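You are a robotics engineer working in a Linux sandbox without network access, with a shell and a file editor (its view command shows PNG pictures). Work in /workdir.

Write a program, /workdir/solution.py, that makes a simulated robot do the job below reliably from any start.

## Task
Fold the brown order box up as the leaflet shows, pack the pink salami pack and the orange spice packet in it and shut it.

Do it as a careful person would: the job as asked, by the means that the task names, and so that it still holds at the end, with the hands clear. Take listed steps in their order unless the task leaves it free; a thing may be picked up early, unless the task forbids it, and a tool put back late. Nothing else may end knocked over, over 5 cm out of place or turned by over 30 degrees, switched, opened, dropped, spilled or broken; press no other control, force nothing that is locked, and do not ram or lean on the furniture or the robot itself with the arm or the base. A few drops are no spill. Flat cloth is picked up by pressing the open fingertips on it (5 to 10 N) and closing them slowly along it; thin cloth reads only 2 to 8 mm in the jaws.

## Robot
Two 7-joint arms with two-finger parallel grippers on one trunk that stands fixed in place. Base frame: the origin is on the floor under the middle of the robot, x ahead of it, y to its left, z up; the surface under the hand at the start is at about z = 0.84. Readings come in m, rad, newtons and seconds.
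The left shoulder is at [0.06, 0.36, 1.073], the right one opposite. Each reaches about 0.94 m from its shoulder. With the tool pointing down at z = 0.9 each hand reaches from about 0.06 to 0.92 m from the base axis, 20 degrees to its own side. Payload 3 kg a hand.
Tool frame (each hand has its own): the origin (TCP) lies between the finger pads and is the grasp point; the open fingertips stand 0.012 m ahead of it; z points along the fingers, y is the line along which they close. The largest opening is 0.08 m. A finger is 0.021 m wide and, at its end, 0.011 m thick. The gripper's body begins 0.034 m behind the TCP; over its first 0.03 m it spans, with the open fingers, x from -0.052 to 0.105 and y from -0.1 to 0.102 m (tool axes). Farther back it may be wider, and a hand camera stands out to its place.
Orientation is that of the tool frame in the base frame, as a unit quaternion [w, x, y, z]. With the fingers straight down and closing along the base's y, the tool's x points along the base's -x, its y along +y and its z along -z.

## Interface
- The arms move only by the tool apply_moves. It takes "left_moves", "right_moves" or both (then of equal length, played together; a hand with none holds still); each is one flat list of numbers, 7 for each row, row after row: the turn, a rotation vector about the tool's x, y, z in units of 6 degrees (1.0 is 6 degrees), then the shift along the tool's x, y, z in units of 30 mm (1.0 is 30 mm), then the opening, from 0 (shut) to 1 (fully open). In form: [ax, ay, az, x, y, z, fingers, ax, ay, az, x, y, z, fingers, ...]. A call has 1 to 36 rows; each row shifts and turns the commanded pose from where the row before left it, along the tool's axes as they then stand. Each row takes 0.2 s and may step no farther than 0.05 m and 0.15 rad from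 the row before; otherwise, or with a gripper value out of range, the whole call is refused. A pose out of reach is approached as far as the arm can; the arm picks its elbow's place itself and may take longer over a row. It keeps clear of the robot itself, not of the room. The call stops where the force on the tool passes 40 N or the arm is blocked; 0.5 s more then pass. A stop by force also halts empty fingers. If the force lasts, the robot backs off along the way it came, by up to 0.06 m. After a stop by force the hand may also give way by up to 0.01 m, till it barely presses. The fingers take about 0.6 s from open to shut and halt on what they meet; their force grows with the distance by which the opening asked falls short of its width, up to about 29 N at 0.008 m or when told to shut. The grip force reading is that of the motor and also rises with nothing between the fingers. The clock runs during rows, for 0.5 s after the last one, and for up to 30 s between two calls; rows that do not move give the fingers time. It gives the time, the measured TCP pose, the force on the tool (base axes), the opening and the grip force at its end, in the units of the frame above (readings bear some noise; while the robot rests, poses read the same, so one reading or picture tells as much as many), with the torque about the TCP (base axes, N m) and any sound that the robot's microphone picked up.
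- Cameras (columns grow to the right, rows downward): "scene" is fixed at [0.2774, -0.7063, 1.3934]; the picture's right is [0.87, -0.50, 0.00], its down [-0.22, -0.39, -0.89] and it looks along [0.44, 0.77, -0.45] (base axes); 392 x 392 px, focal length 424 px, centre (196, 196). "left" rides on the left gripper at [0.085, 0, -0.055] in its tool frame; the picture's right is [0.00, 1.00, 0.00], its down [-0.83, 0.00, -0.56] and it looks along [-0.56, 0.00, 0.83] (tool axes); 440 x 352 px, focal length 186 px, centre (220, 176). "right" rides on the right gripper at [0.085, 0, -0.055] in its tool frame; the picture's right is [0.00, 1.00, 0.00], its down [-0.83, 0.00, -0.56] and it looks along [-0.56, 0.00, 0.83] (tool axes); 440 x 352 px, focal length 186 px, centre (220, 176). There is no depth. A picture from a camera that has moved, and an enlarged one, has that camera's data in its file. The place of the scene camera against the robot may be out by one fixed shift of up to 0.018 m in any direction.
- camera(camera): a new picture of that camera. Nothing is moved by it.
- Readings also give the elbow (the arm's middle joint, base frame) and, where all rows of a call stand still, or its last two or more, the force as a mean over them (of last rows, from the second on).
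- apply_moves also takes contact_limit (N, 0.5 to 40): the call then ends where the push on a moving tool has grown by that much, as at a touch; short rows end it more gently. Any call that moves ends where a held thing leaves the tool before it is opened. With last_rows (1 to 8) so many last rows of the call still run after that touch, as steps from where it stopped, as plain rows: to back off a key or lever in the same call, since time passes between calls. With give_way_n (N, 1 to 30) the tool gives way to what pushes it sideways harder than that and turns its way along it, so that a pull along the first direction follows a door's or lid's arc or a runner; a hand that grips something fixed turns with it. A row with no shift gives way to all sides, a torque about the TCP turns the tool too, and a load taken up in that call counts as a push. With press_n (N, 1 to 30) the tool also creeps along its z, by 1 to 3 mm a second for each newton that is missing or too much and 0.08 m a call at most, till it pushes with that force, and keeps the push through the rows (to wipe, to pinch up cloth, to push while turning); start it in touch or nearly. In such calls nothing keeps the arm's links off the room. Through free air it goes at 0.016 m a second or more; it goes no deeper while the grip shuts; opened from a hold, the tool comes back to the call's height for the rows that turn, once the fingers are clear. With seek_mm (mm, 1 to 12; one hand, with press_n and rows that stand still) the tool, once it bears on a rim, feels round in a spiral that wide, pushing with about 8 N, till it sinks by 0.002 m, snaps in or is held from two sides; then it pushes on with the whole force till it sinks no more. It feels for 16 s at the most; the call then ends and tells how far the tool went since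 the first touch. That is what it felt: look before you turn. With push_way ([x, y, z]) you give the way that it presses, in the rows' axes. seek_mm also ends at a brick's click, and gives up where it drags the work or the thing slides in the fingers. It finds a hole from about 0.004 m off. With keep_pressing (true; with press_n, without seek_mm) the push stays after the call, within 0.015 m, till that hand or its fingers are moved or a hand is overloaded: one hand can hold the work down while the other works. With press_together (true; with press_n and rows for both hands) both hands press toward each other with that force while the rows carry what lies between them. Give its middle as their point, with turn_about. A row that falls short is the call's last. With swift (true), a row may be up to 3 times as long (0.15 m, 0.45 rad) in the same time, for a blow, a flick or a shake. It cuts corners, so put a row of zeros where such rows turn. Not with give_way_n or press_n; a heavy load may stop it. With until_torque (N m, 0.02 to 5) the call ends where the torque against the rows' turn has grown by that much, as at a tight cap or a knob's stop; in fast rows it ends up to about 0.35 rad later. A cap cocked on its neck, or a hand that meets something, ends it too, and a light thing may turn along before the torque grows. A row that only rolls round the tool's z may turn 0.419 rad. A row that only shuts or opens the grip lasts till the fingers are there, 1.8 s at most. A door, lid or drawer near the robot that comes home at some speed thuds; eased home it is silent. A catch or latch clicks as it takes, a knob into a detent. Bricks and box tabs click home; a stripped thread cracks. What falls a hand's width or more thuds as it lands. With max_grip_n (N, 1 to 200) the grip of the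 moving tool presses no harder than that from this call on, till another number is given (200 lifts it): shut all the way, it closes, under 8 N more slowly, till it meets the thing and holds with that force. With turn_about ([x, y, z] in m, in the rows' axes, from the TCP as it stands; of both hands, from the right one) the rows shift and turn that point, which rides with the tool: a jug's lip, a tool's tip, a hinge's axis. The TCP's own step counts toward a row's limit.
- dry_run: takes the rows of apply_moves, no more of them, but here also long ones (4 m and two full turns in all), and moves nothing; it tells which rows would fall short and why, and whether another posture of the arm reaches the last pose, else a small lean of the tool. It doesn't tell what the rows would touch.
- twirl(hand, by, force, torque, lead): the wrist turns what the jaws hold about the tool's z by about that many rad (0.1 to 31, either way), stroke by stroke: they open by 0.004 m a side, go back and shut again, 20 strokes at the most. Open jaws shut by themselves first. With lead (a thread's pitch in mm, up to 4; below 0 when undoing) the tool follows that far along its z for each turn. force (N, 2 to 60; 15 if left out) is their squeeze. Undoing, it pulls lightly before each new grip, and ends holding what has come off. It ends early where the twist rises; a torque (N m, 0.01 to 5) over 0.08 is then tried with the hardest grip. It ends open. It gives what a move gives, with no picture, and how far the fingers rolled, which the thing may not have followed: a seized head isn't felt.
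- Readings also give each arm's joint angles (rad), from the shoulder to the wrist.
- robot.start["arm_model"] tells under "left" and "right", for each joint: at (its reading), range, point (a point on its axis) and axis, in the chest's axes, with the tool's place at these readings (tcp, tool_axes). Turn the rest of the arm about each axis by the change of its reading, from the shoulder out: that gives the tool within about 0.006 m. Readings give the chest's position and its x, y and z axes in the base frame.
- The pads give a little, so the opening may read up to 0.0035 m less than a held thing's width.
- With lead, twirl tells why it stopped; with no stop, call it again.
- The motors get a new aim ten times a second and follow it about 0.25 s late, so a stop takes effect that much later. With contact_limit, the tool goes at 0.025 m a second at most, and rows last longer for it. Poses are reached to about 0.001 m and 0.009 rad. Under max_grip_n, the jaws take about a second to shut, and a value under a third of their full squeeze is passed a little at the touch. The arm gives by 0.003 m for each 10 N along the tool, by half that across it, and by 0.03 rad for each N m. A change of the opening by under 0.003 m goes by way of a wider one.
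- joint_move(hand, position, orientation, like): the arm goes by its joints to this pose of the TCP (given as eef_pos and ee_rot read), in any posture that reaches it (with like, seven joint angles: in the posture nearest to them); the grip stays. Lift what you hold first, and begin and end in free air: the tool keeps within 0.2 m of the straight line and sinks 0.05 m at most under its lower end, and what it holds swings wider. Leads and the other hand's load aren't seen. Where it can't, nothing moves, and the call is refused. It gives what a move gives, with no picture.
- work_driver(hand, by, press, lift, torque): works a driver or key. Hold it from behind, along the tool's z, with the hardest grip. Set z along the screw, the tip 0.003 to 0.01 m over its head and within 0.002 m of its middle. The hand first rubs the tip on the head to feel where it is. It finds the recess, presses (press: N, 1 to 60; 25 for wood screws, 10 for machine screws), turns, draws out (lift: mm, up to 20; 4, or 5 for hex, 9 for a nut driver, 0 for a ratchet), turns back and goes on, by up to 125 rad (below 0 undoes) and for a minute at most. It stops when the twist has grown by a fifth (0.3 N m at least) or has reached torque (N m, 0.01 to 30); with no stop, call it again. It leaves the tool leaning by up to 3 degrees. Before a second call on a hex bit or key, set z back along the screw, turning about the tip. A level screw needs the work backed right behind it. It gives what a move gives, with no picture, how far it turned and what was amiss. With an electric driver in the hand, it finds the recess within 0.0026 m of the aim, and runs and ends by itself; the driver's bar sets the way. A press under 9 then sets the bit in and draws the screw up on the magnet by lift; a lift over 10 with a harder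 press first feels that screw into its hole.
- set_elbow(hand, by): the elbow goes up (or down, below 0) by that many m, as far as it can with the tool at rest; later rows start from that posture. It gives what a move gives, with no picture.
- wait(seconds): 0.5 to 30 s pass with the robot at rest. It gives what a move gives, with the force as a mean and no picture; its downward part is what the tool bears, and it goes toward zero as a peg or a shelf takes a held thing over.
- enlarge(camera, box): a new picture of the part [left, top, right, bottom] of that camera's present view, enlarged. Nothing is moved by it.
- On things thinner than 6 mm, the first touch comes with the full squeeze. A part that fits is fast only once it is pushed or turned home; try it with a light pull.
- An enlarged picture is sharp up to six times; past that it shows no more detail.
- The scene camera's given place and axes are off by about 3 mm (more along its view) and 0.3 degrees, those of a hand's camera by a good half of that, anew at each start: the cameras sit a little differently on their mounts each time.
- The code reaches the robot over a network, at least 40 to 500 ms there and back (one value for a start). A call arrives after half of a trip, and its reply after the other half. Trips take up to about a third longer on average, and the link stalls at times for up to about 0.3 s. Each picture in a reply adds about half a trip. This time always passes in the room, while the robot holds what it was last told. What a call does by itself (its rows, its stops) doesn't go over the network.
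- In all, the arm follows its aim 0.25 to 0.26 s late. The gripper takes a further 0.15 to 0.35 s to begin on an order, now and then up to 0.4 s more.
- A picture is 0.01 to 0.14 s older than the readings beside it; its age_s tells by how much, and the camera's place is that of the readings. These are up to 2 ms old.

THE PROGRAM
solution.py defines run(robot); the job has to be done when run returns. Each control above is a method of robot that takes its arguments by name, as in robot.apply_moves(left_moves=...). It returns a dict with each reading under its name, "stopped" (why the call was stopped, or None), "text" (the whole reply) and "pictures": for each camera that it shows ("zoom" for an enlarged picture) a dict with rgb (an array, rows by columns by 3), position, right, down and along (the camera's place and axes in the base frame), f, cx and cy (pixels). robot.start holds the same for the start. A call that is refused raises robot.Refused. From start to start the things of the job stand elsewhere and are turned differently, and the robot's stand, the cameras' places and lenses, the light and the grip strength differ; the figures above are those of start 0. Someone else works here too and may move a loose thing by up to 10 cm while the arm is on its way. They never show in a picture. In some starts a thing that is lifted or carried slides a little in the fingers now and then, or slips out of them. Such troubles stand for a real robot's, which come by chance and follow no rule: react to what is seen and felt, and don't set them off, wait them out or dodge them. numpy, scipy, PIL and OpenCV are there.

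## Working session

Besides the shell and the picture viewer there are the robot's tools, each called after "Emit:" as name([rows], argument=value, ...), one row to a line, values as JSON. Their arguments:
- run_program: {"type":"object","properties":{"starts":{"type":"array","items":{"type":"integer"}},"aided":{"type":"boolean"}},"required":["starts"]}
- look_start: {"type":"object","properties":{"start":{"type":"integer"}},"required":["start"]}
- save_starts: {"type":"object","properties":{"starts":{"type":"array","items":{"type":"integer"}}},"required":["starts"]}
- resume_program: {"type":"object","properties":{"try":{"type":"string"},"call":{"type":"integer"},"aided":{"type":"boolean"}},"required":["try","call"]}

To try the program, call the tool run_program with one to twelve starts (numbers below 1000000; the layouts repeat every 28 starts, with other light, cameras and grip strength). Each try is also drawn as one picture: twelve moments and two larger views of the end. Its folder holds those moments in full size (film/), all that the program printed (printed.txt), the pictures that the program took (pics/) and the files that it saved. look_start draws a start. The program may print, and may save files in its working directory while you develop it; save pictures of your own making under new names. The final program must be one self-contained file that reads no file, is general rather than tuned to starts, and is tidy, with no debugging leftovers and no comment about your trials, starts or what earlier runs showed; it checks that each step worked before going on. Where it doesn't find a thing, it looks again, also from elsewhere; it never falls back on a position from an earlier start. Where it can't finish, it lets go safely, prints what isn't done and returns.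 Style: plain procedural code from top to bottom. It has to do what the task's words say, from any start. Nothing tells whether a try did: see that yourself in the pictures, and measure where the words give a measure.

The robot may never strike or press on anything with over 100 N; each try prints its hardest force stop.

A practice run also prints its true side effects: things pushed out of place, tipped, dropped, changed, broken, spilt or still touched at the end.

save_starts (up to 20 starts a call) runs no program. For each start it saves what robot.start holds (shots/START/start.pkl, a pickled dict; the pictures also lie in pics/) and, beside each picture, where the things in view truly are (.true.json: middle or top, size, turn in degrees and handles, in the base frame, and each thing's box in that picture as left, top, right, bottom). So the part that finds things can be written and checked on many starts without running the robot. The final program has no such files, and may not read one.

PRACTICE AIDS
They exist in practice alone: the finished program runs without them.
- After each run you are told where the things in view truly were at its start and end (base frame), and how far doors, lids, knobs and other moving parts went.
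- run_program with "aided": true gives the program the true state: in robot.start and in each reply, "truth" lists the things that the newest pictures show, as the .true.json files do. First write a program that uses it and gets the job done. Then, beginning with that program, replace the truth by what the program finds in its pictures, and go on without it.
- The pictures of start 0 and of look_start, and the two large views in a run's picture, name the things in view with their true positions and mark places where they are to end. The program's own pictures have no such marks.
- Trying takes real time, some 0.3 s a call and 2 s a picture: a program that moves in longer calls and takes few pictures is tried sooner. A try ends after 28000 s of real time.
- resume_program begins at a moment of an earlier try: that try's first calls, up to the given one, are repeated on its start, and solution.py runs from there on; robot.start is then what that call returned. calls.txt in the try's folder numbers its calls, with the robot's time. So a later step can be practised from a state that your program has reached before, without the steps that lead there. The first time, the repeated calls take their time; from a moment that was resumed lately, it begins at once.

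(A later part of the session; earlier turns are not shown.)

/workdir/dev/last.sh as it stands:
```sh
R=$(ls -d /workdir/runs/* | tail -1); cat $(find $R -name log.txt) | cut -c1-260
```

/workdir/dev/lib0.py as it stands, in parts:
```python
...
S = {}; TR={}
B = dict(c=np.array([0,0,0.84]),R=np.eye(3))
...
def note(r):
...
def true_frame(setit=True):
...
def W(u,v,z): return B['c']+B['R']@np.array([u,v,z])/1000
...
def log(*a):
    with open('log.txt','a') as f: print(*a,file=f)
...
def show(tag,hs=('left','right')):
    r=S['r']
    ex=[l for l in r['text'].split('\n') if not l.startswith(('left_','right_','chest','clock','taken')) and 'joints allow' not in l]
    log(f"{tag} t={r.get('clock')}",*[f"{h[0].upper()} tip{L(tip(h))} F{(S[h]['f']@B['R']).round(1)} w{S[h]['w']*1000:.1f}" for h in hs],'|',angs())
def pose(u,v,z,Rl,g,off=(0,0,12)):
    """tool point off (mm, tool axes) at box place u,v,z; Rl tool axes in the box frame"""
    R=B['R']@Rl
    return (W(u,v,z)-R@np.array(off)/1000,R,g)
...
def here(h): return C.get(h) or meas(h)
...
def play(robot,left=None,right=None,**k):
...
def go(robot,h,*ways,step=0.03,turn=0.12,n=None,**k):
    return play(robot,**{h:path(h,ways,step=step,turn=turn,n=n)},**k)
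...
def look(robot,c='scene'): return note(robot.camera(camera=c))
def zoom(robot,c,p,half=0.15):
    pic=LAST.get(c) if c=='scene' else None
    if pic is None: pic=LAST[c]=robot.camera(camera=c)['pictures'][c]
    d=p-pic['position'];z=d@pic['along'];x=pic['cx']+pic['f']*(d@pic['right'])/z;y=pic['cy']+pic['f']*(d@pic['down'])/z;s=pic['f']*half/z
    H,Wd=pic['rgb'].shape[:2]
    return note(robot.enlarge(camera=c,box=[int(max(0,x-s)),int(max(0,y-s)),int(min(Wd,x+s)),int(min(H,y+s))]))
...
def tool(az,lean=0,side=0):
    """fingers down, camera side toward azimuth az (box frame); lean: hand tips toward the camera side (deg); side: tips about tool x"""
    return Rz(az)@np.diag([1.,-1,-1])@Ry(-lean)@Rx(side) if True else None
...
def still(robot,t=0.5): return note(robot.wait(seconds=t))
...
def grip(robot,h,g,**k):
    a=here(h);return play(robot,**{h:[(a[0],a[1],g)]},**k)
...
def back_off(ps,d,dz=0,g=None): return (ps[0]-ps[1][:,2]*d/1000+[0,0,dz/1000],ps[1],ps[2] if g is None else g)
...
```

Emit:
resume_program(try="032_start14", call=169, aided=true)

```text
start 14: the program ran to its end; ended at 196 s after 17 calls; force stops 0; side effects: order front is still touched; picture: runs/033_start14/film.png
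truly, at the start (base frame, m): brown order box middle [0.607, 0.181, 0.841], turned -86.0 degrees; pink salami pack middle [0.621, -0.201, 0.853], turned -22.0 degrees; brown order box inside top [0.611, 0.181, 0.843], turned -86.0 degrees; orange spice packet middle [0.662, -0.13, 0.852], turned -31.0 degrees; small steel tray middle [0.639, -0.165, 0.846], turned -26.0 degrees; brown order box right inner wall middle [0.619, -0.004, 0.841], turned to -0.0 degrees (shut 90.0, open 0.0); brown order box right wall top middle [0.617, 0.028, 0.841], turned to -0.0 degrees (shut 90.0, open 0.0); brown order box right front ear middle [0.539, 0.071, 0.841], turned to -0.0 degrees (shut 90.0, open 0.0); brown order box left front ear middle [0.525, 0.281, 0.841], turned to -0.0 degrees (shut 90.0, open 0.0); brown order box right outer wall middle [0.615, 0.062, 0.841], turned to -0.0 degrees (shut 90.0, open 0.0); brown order box left outer wall middle [0.599, 0.3, 0.841], turned to -0.0 degrees (shut 90.0, open 0.0); brown order box front wall middle [0.531, 0.176, 0.841], turned to 0.0 degrees (shut 90.0, open 0.0); brown order box left wall top middle [0.597, 0.334, 0.841], turned to -0.0 degrees (shut 90.0, open 0.0); brown order box left inner wall middle [0.595, 0.366, 0.841], turned to -0.0 degrees (shut 90.0, open 0.0); brown order box right back ear middle [0.689, 0.081, 0.841], turned to 0.0 degrees (shut 90.0, open 0.0); brown order box left back ear middle [0.676, 0.291, 0.841], turned to 0.0 degrees (shut 90.0, open 0.0)
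truly, at the end (base frame, m): brown order box middle [0.561, 0.176, 0.844], turned -88.0 degrees; brown order box inside top [0.565, 0.176, 0.845], turned -88.0 degrees; brown order box right front ear middle [0.501, 0.068, 0.869], turned to 0.4 degrees (shut 90.0, open 0.0); brown order box front wall middle [0.496, 0.173, 0.87], turned to 51.2 degrees (shut 90.0, open 0.0); brown order box right outer wall middle [0.565, 0.057, 0.844], turned to 0.1 degrees (shut 90.0, open 0.0); brown order box right wall top middle [0.566, 0.023, 0.844], turned to -0.0 degrees (shut 90.0, open 0.0); brown order box left wall top middle [0.559, 0.302, 0.894], turned to 51.8 degrees (shut 90.0, open 0.0); brown order box left inner wall middle [0.56, 0.273, 0.906], turned to 59.8 degrees (shut 90.0, open 0.0); brown order box right back ear middle [0.628, 0.073, 0.865], turned to -1.0 degrees (shut 90.0, open 0.0); brown order box back wall middle [0.625, 0.178, 0.866], turned to 56.1 degrees (shut 90.0, open 0.0); brown order box left front ear middle [0.51, 0.262, 0.881], turned to 81.9 degrees (shut 90.0, open 0.0); brown order box right inner wall middle [0.567, -0.01, 0.844], turned to -0.0 degrees (shut 90.0, open 0.0); brown order box left outer wall middle [0.558, 0.283, 0.867], turned to 50.7 degrees (shut 90.0, open 0.0); brown order box left back ear middle [0.606, 0.268, 0.876], turned to 72.8 degrees (shut 90.0, open 0.0); brown order box left lid wing middle [0.665, 0.278, 0.927], turned to -0.5 degrees (shut 90.0, open 0.0); brown order box right lid wing middle [0.671, 0.08, 0.927], turned to 0.0 degrees (shut 90.0, open 0.0)
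truly, parts that move: brown order box right inner wall turns from 90 (shut) to 0 (open) degrees: -0 at the start, -0 to -0 on the way, -0 at the end; brown order box right wall top turns from 90 (shut) to 0 (open) degrees: -0 at the start, -0 to -0 on the way, -0 at the end; brown order box right front ear turns from 90 (shut) to 0 (open) degrees: -0 at the start, -0 to 0.4 on the way, 0.4 at the end; brown order box left front ear turns from 90 (shut) to 0 (open) degrees: -0 at the start, -0 to 100.5 on the way, 81.9 at the end; brown order box right outer wall turns from 90 (shut) to 0 (open) degrees: -0 at the start, -0 to 0.6 on the way, 0.1 at the end; brown order box left outer wall turns from 90 (shut) to 0 (open) degrees: -0 at the start, -0 to 90.9 on the way, 50.7 at the end; brown order box front wall turns from 90 (shut) to 0 (open) degrees: 0 at the start, 0 to 86.6 on the way, 51.2 at the end; brown order box left wall top turns from 90 (shut) to 0 (open) degrees: -0 at the start, -0 to 92.2 on the way, 51.8 at the end
```

```bash
cd /workdir; sh dev/last.sh | grep -v '^ *err' | sed 's/ t=None//; s/ RBE=-1//; s/tilt 0//' | cut -c1-450; tail -1 $(ls -d runs/* | tail -1)/calls.txt; ls $(ls -d runs/* | tail -1)/pics | tail -3
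```

```text
{'name': 'brown order box left front ear', 'centre': [0.522, 0.258, 0.872], 'handles': [[0.537, 0.258, 0.869]], 'moves': 'turns', 'axis': [0.06, 0.0, -1.0], 'pivot': [0.502, 0.258, 0.873], 'now': 89.5, 'shut_open': [90.0, 0.0]}
{'name': 'brown order box left inner wall', 'centre': [0.55, 0.255, 0.875], 'handles': [[0.55, 0.255, 0.853]], 'moves': 'turns', 'axis': [1.0, 0.0, 0.0], 'pivot': [0.55, 0.255, 0.905], 'now': 109.8, 'shut_open': [90.0, 0.0]}
{'name': 'brown order box left wall top', 'centre': [0.55, 0.258, 0.904], 'moves': 'turns', 'axis': [1.0, 0.0, 0.0], 'pivot': [0.55, 0.261, 0.902], 'now': 70.3, 'shut_open': [90.0, 0.0]}
{'name': 'brown order box', 'centre': [0.55, 0.173, 0.841], 'size': [0.176, 0.093, 0.003], 'yaw': -90.0, 'tilt': 0, 'foot_top_z': [0.84, 0.843]}
opened L tip[-85.3  -5.9  24. ] F[-0.6  0.8  0.5] w15.7 | BW=56 FW=86 LBE=89 LFE=89 LIW=105 LOW=90 LWT=70 L=3 TF=1 | box [-1.2  0.2  1. ] yaw -90.0 
touch t=185.2 L tip[-85.1  -6.3  20.2] F[ 0.4 -0.2  0.1] w15.7 | BW=56 FW=86 LBE=89 LFE=89 LIW=105 LOW=90 LWT=71 L=3 TF=1 | box [-1.2  0.2  1. ] yaw -90.0 
press 8 t=187.0 L tip[-85.   -5.5  18.3] F[-0.5 -1.7  6.6] w15.7 | BW=56 FW=86 LBE=89 LFE=89 LIW=104 LOW=90 LWT=71 L=3 TF=1 | box [-1.2  0.2  1. ] yaw -90.0 
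 | BW=56 FW=86 LBE=89 LFE=89 LIW=104 LOW=90 LWT=71 L=3 TF=1 | box [-1.2  0.2  1. ] yaw -90.0 
press 16 t=188.8 L tip[-85.1  -5.3  17.5] F[-0.3 -3.6 14.5] w15.7 | BW=56 FW=86 LBE=89 LFE=89 LIW=104 LOW=90 LWT=71 L=3 TF=1 | box [-1.2  0.2  1. ] yaw -90.0 
 | BW=56 FW=86 LBE=89 LFE=89 LIW=104 LOW=90 LWT=71 L=3 TF=1 | box [-1.2  0.2  1. ] yaw -90.0 
press 28 t=190.7 L tip[-84.7  -4.8  16.2] F[-0.5 -7.  26.4] w15.7 | BW=56 FW=86 LBE=89 LFE=89 LIW=104 LOW=90 LWT=71 L=3 TF=1 | box [-1.2  0.2  1. ] yaw -90.0 
 | BW=56 FW=86 LBE=89 LFE=89 LIW=104 LOW=90 LWT=71 L=3 TF=1 | box [-1.2  0.2  1. ] yaw -90.0 
away L tip[-160.6  -32.9  155.1] F[ 0.1  0.4 -0.4] w39.6 | BW=56 FW=86 LBE=89 LFE=89 LIW=104 LOW=90 LWT=71 L=3 | box [-1.2  0.2  2. ] yaw -90.0 
holder open R tip[ 54.3 -50.2  36.1] F[-0.  -0.1  0. ] w39.7 | BW=56 FW=51 LBE=73 LFE=82 LIW=60 LOW=51 LWT=52 L=2 | box [-3.2 11.2  4. ] yaw -88.0 tilt 2
186 196.0 s enlarge
218_scene.png
219_zoom.json
219_zoom.png
```

```bash
cd /workdir; cat > dev/e.py <<'E'
def run(robot):
    note(robot.start); look(robot); true_frame()
    S['left']['g']=0; S['right']['g']=0; s=-1; h='left'; T=tool(-90)
    for f in (8,16,24,30):
        r=play(robot,left=[here(h)]*7,press_n=f); show('press %d'%f,[h]); look(robot); show('',[])
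    log(TR['left inner wall'])
    go(robot,h,back_off(here(h),0,0,.5),n=4); look(robot); show('opened',[h])
    go(robot,h,pose(s*85,-5,40,T,.5),pose(s*85,-5,120,T,.5),pose(s*160,-30,160,T,.5)); look(robot); show('away',[h])
    grip(robot,'right',.5); still(robot,1); look(robot); show('holder open',['right'])
    zoom(robot,'scene',W(-40,0,40),.12)
E
cat dev/lib0.py dev/e.py > solution.py
```

```text
(no output)
```

Emit:
resume_program(try="032_start14", call=169, aided=true)

```text
start 14: the program ran to its end; ended at 199 s after 18 calls; force stops 0; side effects: order front is still touched; picture: runs/034_start14/film.png
truly, at the start (base frame, m): brown order box middle [0.607, 0.181, 0.841], turned -86.0 degrees; pink salami pack middle [0.621, -0.201, 0.853], turned -22.0 degrees; brown order box inside top [0.611, 0.181, 0.843], turned -86.0 degrees; orange spice packet middle [0.662, -0.13, 0.852], turned -31.0 degrees; small steel tray middle [0.639, -0.165, 0.846], turned -26.0 degrees; brown order box right inner wall middle [0.619, -0.004, 0.841], turned to -0.0 degrees (shut 90.0, open 0.0); brown order box right wall top middle [0.617, 0.028, 0.841], turned to -0.0 degrees (shut 90.0, open 0.0); brown order box right front ear middle [0.539, 0.071, 0.841], turned to -0.0 degrees (shut 90.0, open 0.0); brown order box left front ear middle [0.525, 0.281, 0.841], turned to -0.0 degrees (shut 90.0, open 0.0); brown order box right outer wall middle [0.615, 0.062, 0.841], turned to -0.0 degrees (shut 90.0, open 0.0); brown order box left outer wall middle [0.599, 0.3, 0.841], turned to -0.0 degrees (shut 90.0, open 0.0); brown order box front wall middle [0.531, 0.176, 0.841], turned to 0.0 degrees (shut 90.0, open 0.0); brown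 order box left wall top middle [0.597, 0.334, 0.841], turned to -0.0 degrees (shut 90.0, open 0.0); brown order box left inner wall middle [0.595, 0.366, 0.841], turned to -0.0 degrees (shut 90.0, open 0.0); brown order box right back ear middle [0.689, 0.081, 0.841], turned to 0.0 degrees (shut 90.0, open 0.0); brown order box left back ear middle [0.676, 0.291, 0.841], turned to 0.0 degrees (shut 90.0, open 0.0)
truly, at the end (base frame, m): brown order box middle [0.559, 0.176, 0.844], turned -88.0 degrees; brown order box inside top [0.563, 0.176, 0.845], turned -88.0 degrees; brown order box right front ear middle [0.5, 0.068, 0.87], turned to 0.4 degrees (shut 90.0, open 0.0); brown order box front wall middle [0.495, 0.173, 0.871], turned to 51.7 degrees (shut 90.0, open 0.0); brown order box right outer wall middle [0.563, 0.057, 0.844], turned to 0.2 degrees (shut 90.0, open 0.0); brown order box right wall top middle [0.564, 0.023, 0.844], turned to -0.0 degrees (shut 90.0, open 0.0); brown order box left wall top middle [0.557, 0.301, 0.895], turned to 50.8 degrees (shut 90.0, open 0.0); brown order box left inner wall middle [0.559, 0.272, 0.905], turned to 64.5 degrees (shut 90.0, open 0.0); brown order box right back ear middle [0.627, 0.073, 0.864], turned to -1.0 degrees (shut 90.0, open 0.0); brown order box back wall middle [0.624, 0.178, 0.866], turned to 56.0 degrees (shut 90.0, open 0.0); brown order box left front ear middle [0.509, 0.263, 0.882], turned to 78.4 degrees (shut 90.0, open 0.0); brown order box right inner wall middle [0.566, -0.01, 0.844], turned to -0.0 degrees (shut 90.0, open 0.0); brown order box left outer wall middle [0.557, 0.283, 0.868], turned to 51.3 degrees (shut 90.0, open 0.0); brown order box left back ear middle [0.604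, 0.268, 0.876], turned to 72.8 degrees (shut 90.0, open 0.0); brown order box left lid wing middle [0.664, 0.278, 0.926], turned to -0.5 degrees (shut 90.0, open 0.0); brown order box right lid wing middle [0.671, 0.08, 0.927], turned to 0.0 degrees (shut 90.0, open 0.0)
truly, parts that move: brown order box right inner wall turns from 90 (shut) to 0 (open) degrees: -0 at the start, -0 to -0 on the way, -0 at the end; brown order box right wall top turns from 90 (shut) to 0 (open) degrees: -0 at the start, -0 to -0 on the way, -0 at the end; brown order box right front ear turns from 90 (shut) to 0 (open) degrees: -0 at the start, -0 to 0.4 on the way, 0.4 at the end; brown order box left front ear turns from 90 (shut) to 0 (open) degrees: -0 at the start, -0 to 89.7 on the way, 78.4 at the end; brown order box right outer wall turns from 90 (shut) to 0 (open) degrees: -0 at the start, -0 to 0.5 on the way, 0.2 at the end; brown order box left outer wall turns from 90 (shut) to 0 (open) degrees: -0 at the start, -0 to 90.2 on the way, 51.3 at the end; brown order box front wall turns from 90 (shut) to 0 (open) degrees: 0 at the start, 0 to 86.5 on the way, 51.7 at the end; brown order box left wall top turns from 90 (shut) to 0 (open) degrees: -0 at the start, -0 to 70.6 on the way, 50.8 at the end
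```

```bash
cd /workdir; sh dev/last.sh | grep -v '^ *err' | sed 's/ t=None//; s/ RBE=-1//; s/tilt 0//' | cut -c1-450; tail -1 $(ls -d runs/* | tail -1)/calls.txt; ls $(ls -d runs/* | tail -1)/pics | tail -3
```

```text
press 8 t=184.7 L tip[-85.   -4.2  26.3] F[-1.5 -0.7  7.7] w8.5 | BW=56 FW=86 LBE=90 LFE=90 LIW=110 LOW=90 LWT=70 L=3 TF=1 | box [-0.2  0.2  1. ] yaw -90.0 
 | BW=56 FW=86 LBE=90 LFE=90 LIW=110 LOW=90 LWT=70 L=3 TF=1 | box [-0.2  0.2  1. ] yaw -90.0 
press 16 t=186.7 L tip[-84.9  -4.1  26.3] F[-2.7 -2.8 15.1] w8.5 | BW=56 FW=86 LBE=90 LFE=90 LIW=110 LOW=90 LWT=70 L=3 TF=1 | box [-0.2  0.2  1. ] yaw -90.0 
 | BW=56 FW=86 LBE=90 LFE=90 LIW=110 LOW=90 LWT=70 L=3 TF=1 | box [-0.2  0.2  1. ] yaw -90.0 
press 24 t=188.8 L tip[-85.   -3.9  26.3] F[-2.  -4.4 23.2] w8.5 | BW=56 FW=86 LBE=90 LFE=90 LIW=110 LOW=90 LWT=70 L=3 TF=1 | box [-0.2  0.2  1. ] yaw -90.0 
 | BW=56 FW=86 LBE=90 LFE=90 LIW=110 LOW=90 LWT=70 L=3 TF=1 | box [-0.2  0.2  1. ] yaw -90.0 
press 30 t=190.8 L tip[-85.   -3.7  26.3] F[-2.3 -7.  29.3] w8.5 | BW=56 FW=86 LBE=90 LFE=90 LIW=110 LOW=90 LWT=71 L=3 TF=1 | box [-0.2  0.2  1. ] yaw -90.0 
 | BW=56 FW=86 LBE=90 LFE=90 LIW=110 LOW=90 LWT=71 L=3 TF=1 | box [-0.2  0.2  1. ] yaw -90.0 
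{'name': 'brown order box left inner wall', 'centre': [0.551, 0.255, 0.875], 'handles': [[0.551, 0.255, 0.853]], 'moves': 'turns', 'axis': [1.0, -0.01, 0.0], 'pivot': [0.551, 0.255, 0.905], 'now': 109.6, 'shut_open': [90.0, 0.0]}
opened L tip[-85.4  -3.6  26.4] F[-0.1  0.1 -0. ] w39.7 | BW=56 FW=86 LBE=89 LFE=89 LIW=109 LOW=90 LWT=70 L=3 TF=1 | box [-1.2  0.2  2. ] yaw -90.0 
away L tip[-160.9  -31.4  155.7] F[0.8 0.4 0.9] w39.7 | BW=56 FW=86 LBE=89 LFE=89 LIW=109 LOW=90 LWT=70 L=3 | box [-1.2  0.2  2. ] yaw -90.0 
holder open R tip[ 54.6 -50.9  36.5] F[-0.1 -0.   0.1] w39.6 | BW=56 FW=52 LBE=73 LFE=78 LIW=64 LOW=51 LWT=51 L=3 | box [-3.2  9.2  4. ] yaw -88.0 tilt 3
187 198.6 s enlarge
220_scene.png
221_zoom.json
221_zoom.png
```

```bash
cd /workdir; cat > dev/e.py <<'E'
def run(robot):
    note(robot.start); look(robot); true_frame()
    S['left']['g']=.31; S['right']['g']=0; s=-1; h='left'; T=tool(-90)
    go(robot,h,pose(s*82,-5,22,T,.26),n=2); look(robot); show('nearly',[h])
    r=play(robot,left=[here(h)]*8,press_n=12); show('press',[h]); look(robot); show('',[])
    p=here(h); p=(p[0]+B['R']@[s*.003,0,0],p[1],0)
    r=play(robot,left=[p]*8,press_n=12,max_grip_n=6); show('squeeze',[h]); look(robot); show('',[]); log(S[h]['gf'])
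    for f in (20,30):
        r=play(robot,left=[here(h)]*7,press_n=f); show('press %d'%f,[h]); look(robot); show('',[])
    log(TR['left inner wall'])
    go(robot,h,back_off(here(h),0,0,.5),n=4); look(robot); show('opened',[h])
    go(robot,h,pose(s*85,-5,40,T,.5),pose(s*85,-5,120,T,.5),pose(s*160,-30,160,T,.5)); look(robot); show('away',[h])
    grip(robot,'right',.5); still(robot,1); look(robot); show('holder open',['right'])
    zoom(robot,'scene',W(-40,0,40),.12)
E
cat dev/lib0.py dev/e.py > solution.py
```

```text
(no output)
```

Emit:
resume_program(try="032_start14", call=167, aided=true)

```text
start 14: the program ran to its end; ended at 199 s after 20 calls; force stops 0; side effects: none; picture: runs/035_start14/film.png
truly, at the start (base frame, m): brown order box middle [0.607, 0.181, 0.841], turned -86.0 degrees; pink salami pack middle [0.621, -0.201, 0.853], turned -22.0 degrees; brown order box inside top [0.611, 0.181, 0.843], turned -86.0 degrees; orange spice packet middle [0.662, -0.13, 0.852], turned -31.0 degrees; small steel tray middle [0.639, -0.165, 0.846], turned -26.0 degrees; brown order box right inner wall middle [0.619, -0.004, 0.841], turned to -0.0 degrees (shut 90.0, open 0.0); brown order box right wall top middle [0.617, 0.028, 0.841], turned to -0.0 degrees (shut 90.0, open 0.0); brown order box right front ear middle [0.539, 0.071, 0.841], turned to -0.0 degrees (shut 90.0, open 0.0); brown order box left front ear middle [0.525, 0.281, 0.841], turned to -0.0 degrees (shut 90.0, open 0.0); brown order box right outer wall middle [0.615, 0.062, 0.841], turned to -0.0 degrees (shut 90.0, open 0.0); brown order box left outer wall middle [0.599, 0.3, 0.841], turned to -0.0 degrees (shut 90.0, open 0.0); brown order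 box front wall middle [0.531, 0.176, 0.841], turned to 0.0 degrees (shut 90.0, open 0.0); brown order box left wall top middle [0.597, 0.334, 0.841], turned to -0.0 degrees (shut 90.0, open 0.0); brown order box left inner wall middle [0.595, 0.366, 0.841], turned to -0.0 degrees (shut 90.0, open 0.0); brown order box right back ear middle [0.689, 0.081, 0.841], turned to 0.0 degrees (shut 90.0, open 0.0); brown order box left back ear middle [0.676, 0.291, 0.841], turned to 0.0 degrees (shut 90.0, open 0.0)
truly, at the end (base frame, m): brown order box middle [0.563, 0.175, 0.841], turned -87.0 degrees; brown order box inside top [0.567, 0.175, 0.843], turned -87.0 degrees; brown order box right front ear middle [0.505, 0.066, 0.864], turned to 0.4 degrees (shut 90.0, open 0.0); brown order box front wall middle [0.498, 0.171, 0.865], turned to 50.2 degrees (shut 90.0, open 0.0); brown order box right outer wall middle [0.571, 0.056, 0.842], turned to 0.6 degrees (shut 90.0, open 0.0); brown order box left inner wall middle [0.557, 0.276, 0.912], turned to 41.8 degrees (shut 90.0, open 0.0); brown order box right wall top middle [0.573, 0.022, 0.842], turned to -0.0 degrees (shut 90.0, open 0.0); brown order box left wall top middle [0.556, 0.301, 0.892], turned to 53.8 degrees (shut 90.0, open 0.0); brown order box right back ear middle [0.632, 0.074, 0.865], turned to -1.0 degrees (shut 90.0, open 0.0); brown order box back wall middle [0.627, 0.179, 0.867], turned to 56.3 degrees (shut 90.0, open 0.0); brown order box left front ear middle [0.509, 0.259, 0.877], turned to 83.2 degrees (shut 90.0, open 0.0); brown order box right inner wall middle [0.575, -0.01, 0.842], turned to -0.0 degrees (shut 90.0, open 0.0); brown order box left outer wall middle [0.557,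 0.283, 0.865], turned to 50.1 degrees (shut 90.0, open 0.0); brown order box left back ear middle [0.604, 0.269, 0.876], turned to 72.8 degrees (shut 90.0, open 0.0); brown order box left lid wing middle [0.661, 0.28, 0.93], turned to -0.5 degrees (shut 90.0, open 0.0); brown order box right lid wing middle [0.672, 0.082, 0.93], turned to 0.0 degrees (shut 90.0, open 0.0)
truly, parts that move: brown order box right inner wall turns from 90 (shut) to 0 (open) degrees: -0 at the start, -0 to -0 on the way, -0 at the end; brown order box right wall top turns from 90 (shut) to 0 (open) degrees: -0 at the start, -0 to -0 on the way, -0 at the end; brown order box right front ear turns from 90 (shut) to 0 (open) degrees: -0 at the start, -0 to 0.4 on the way, 0.4 at the end; brown order box left front ear turns from 90 (shut) to 0 (open) degrees: -0 at the start, -0 to 100.5 on the way, 83.2 at the end; brown order box right outer wall turns from 90 (shut) to 0 (open) degrees: -0 at the start, -0 to 0.7 on the way, 0.6 at the end; brown order box left outer wall turns from 90 (shut) to 0 (open) degrees: -0 at the start, -0 to 90.9 on the way, 50.1 at the end; brown order box front wall turns from 90 (shut) to 0 (open) degrees: 0 at the start, 0 to 86.6 on the way, 50.2 at the end; brown order box left wall top turns from 90 (shut) to 0 (open) degrees: -0 at the start, -0 to 92.3 on the way, 53.8 at the end
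```

```bash
cd /workdir; sh dev/last.sh | grep -v '^ *err' | sed 's/ t=None//; s/ RBE=-1//; s/tilt 0//' | cut -c1-450; tail -1 $(ls -d runs/* | tail -1)/calls.txt; ls $(ls -d runs/* | tail -1)/pics | tail -3
```

```text
nearly L tip[-80.4  -5.2  23.8] F[ 4.1 -0.8  4.8] w21.5 | BW=56 FW=86 LBE=89 LFE=89 LIW=71 LOW=89 LWT=92 L=3 TF=1 | box [-0.8 -0.6  1. ] yaw -90.0 
press t=184.6 L tip[-79.9  -4.3  21.8] F[ 4.9 -2.8 10.2] w21.8 | BW=56 FW=86 LBE=89 LFE=89 LIW=71 LOW=89 LWT=92 L=3 ROW=1 TF=1 | box [-0.8 -0.6  1. ] yaw -90.0 
 | BW=56 FW=86 LBE=89 LFE=89 LIW=71 LOW=89 LWT=92 L=3 ROW=1 TF=1 | box [-0.8 -0.6  1. ] yaw -90.0 
squeeze t=186.8 L tip[-80.6  -4.3  21.6] F[10.3 -2.7 11.8] w21.7 | BW=56 FW=86 LBE=89 LFE=89 LIW=71 LOW=89 LWT=92 L=3 ROW=1 TF=1 | box [-0.8 -0.6  1. ] yaw -90.0 
 | BW=56 FW=86 LBE=89 LFE=89 LIW=71 LOW=89 LWT=92 L=3 ROW=1 TF=1 | box [-0.8 -0.6  1. ] yaw -90.0 
6.4
press 20 t=188.9 L tip[-80.3  -3.5  19.8] F[10.  -4.1 18.3] w22.0 | BW=56 FW=86 LBE=89 LFE=89 LIW=71 LOW=89 LWT=92 L=3 ROW=1 TF=1 | box [-0.8 -0.6  1. ] yaw -90.0 
 | BW=56 FW=86 LBE=89 LFE=89 LIW=71 LOW=89 LWT=92 L=3 ROW=1 TF=1 | box [-0.8 -0.6  1. ] yaw -90.0 
press 30 t=190.9 L tip[-80.1  -3.   17.3] F[11.  -6.3 28. ] w22.7 | BW=56 FW=86 LBE=89 LFE=89 LIW=72 LOW=89 LWT=92 L=3 ROW=1 TF=1 | box [-0.8 -0.6  1. ] yaw -90.0 
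 | BW=56 FW=86 LBE=89 LFE=89 LIW=72 LOW=89 LWT=92 L=3 ROW=1 TF=1 | box [-0.8 -0.6  1. ] yaw -90.0 
{'name': 'brown order box left inner wall', 'centre': [0.549, 0.249, 0.874], 'handles': [[0.549, 0.242, 0.853]], 'moves': 'turns', 'axis': [1.0, 0.0, 0.0], 'pivot': [0.549, 0.258, 0.902], 'now': 71.5, 'shut_open': [90.0, 0.0]}
opened L tip[-80.2  -2.7  18.4] F[0.5 0.1 1. ] w40.2 | BW=56 FW=86 LBE=88 LFE=89 LIW=65 LOW=88 LWT=89 L=3 ROW=1 TF=1 | box [-0.8 -0.6  1. ] yaw -90.0 
away L tip[-164.7  -32.5  154.3] F[-0.4  0.3  0.4] w40.2 | BW=56 FW=86 LBE=73 LFE=83 LIW=42 LOW=50 LWT=54 L=3 ROW=1 | box [-0.8  0.4  1. ] yaw -90.0 
holder open R tip[ 56.3 -50.3  36.4] F[-0.2 -0.  -0. ] w39.8 | BW=56 FW=50 LBE=73 LFE=83 LIW=42 LOW=50 LWT=54 L=3 | box [-0.8 13.4  1. ] yaw -87.0 
187 198.9 s enlarge
219_scene.png
220_zoom.json
220_zoom.png
```

```bash
cd /workdir; ls; ls dev runs
```

```text
dev
pics
runs
shots
solution.py
start0
tmp
dev:
arm.py
chk.py
e.py
e2.py
e_back.py
e_ear.py
e_roll.py
last.sh
lib0.py
mont.py
rect.py
t.py
top.py

runs:
003_start0
004_start14
005_start20
006_start20
007_start20
008_start20
009_start20
010_start14
011_start14
012_start14
013_start14
014_start14
015_start14
016_start14
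017_start14
018_start20
019_start20
020_start20
021_start14
022_start14
023_start14
024_start14
025_start14
026_start14
027_start14
028_start14
029_start14
030_start14
031_start14
032_start14
033_start14
034_start14
035_start14
```

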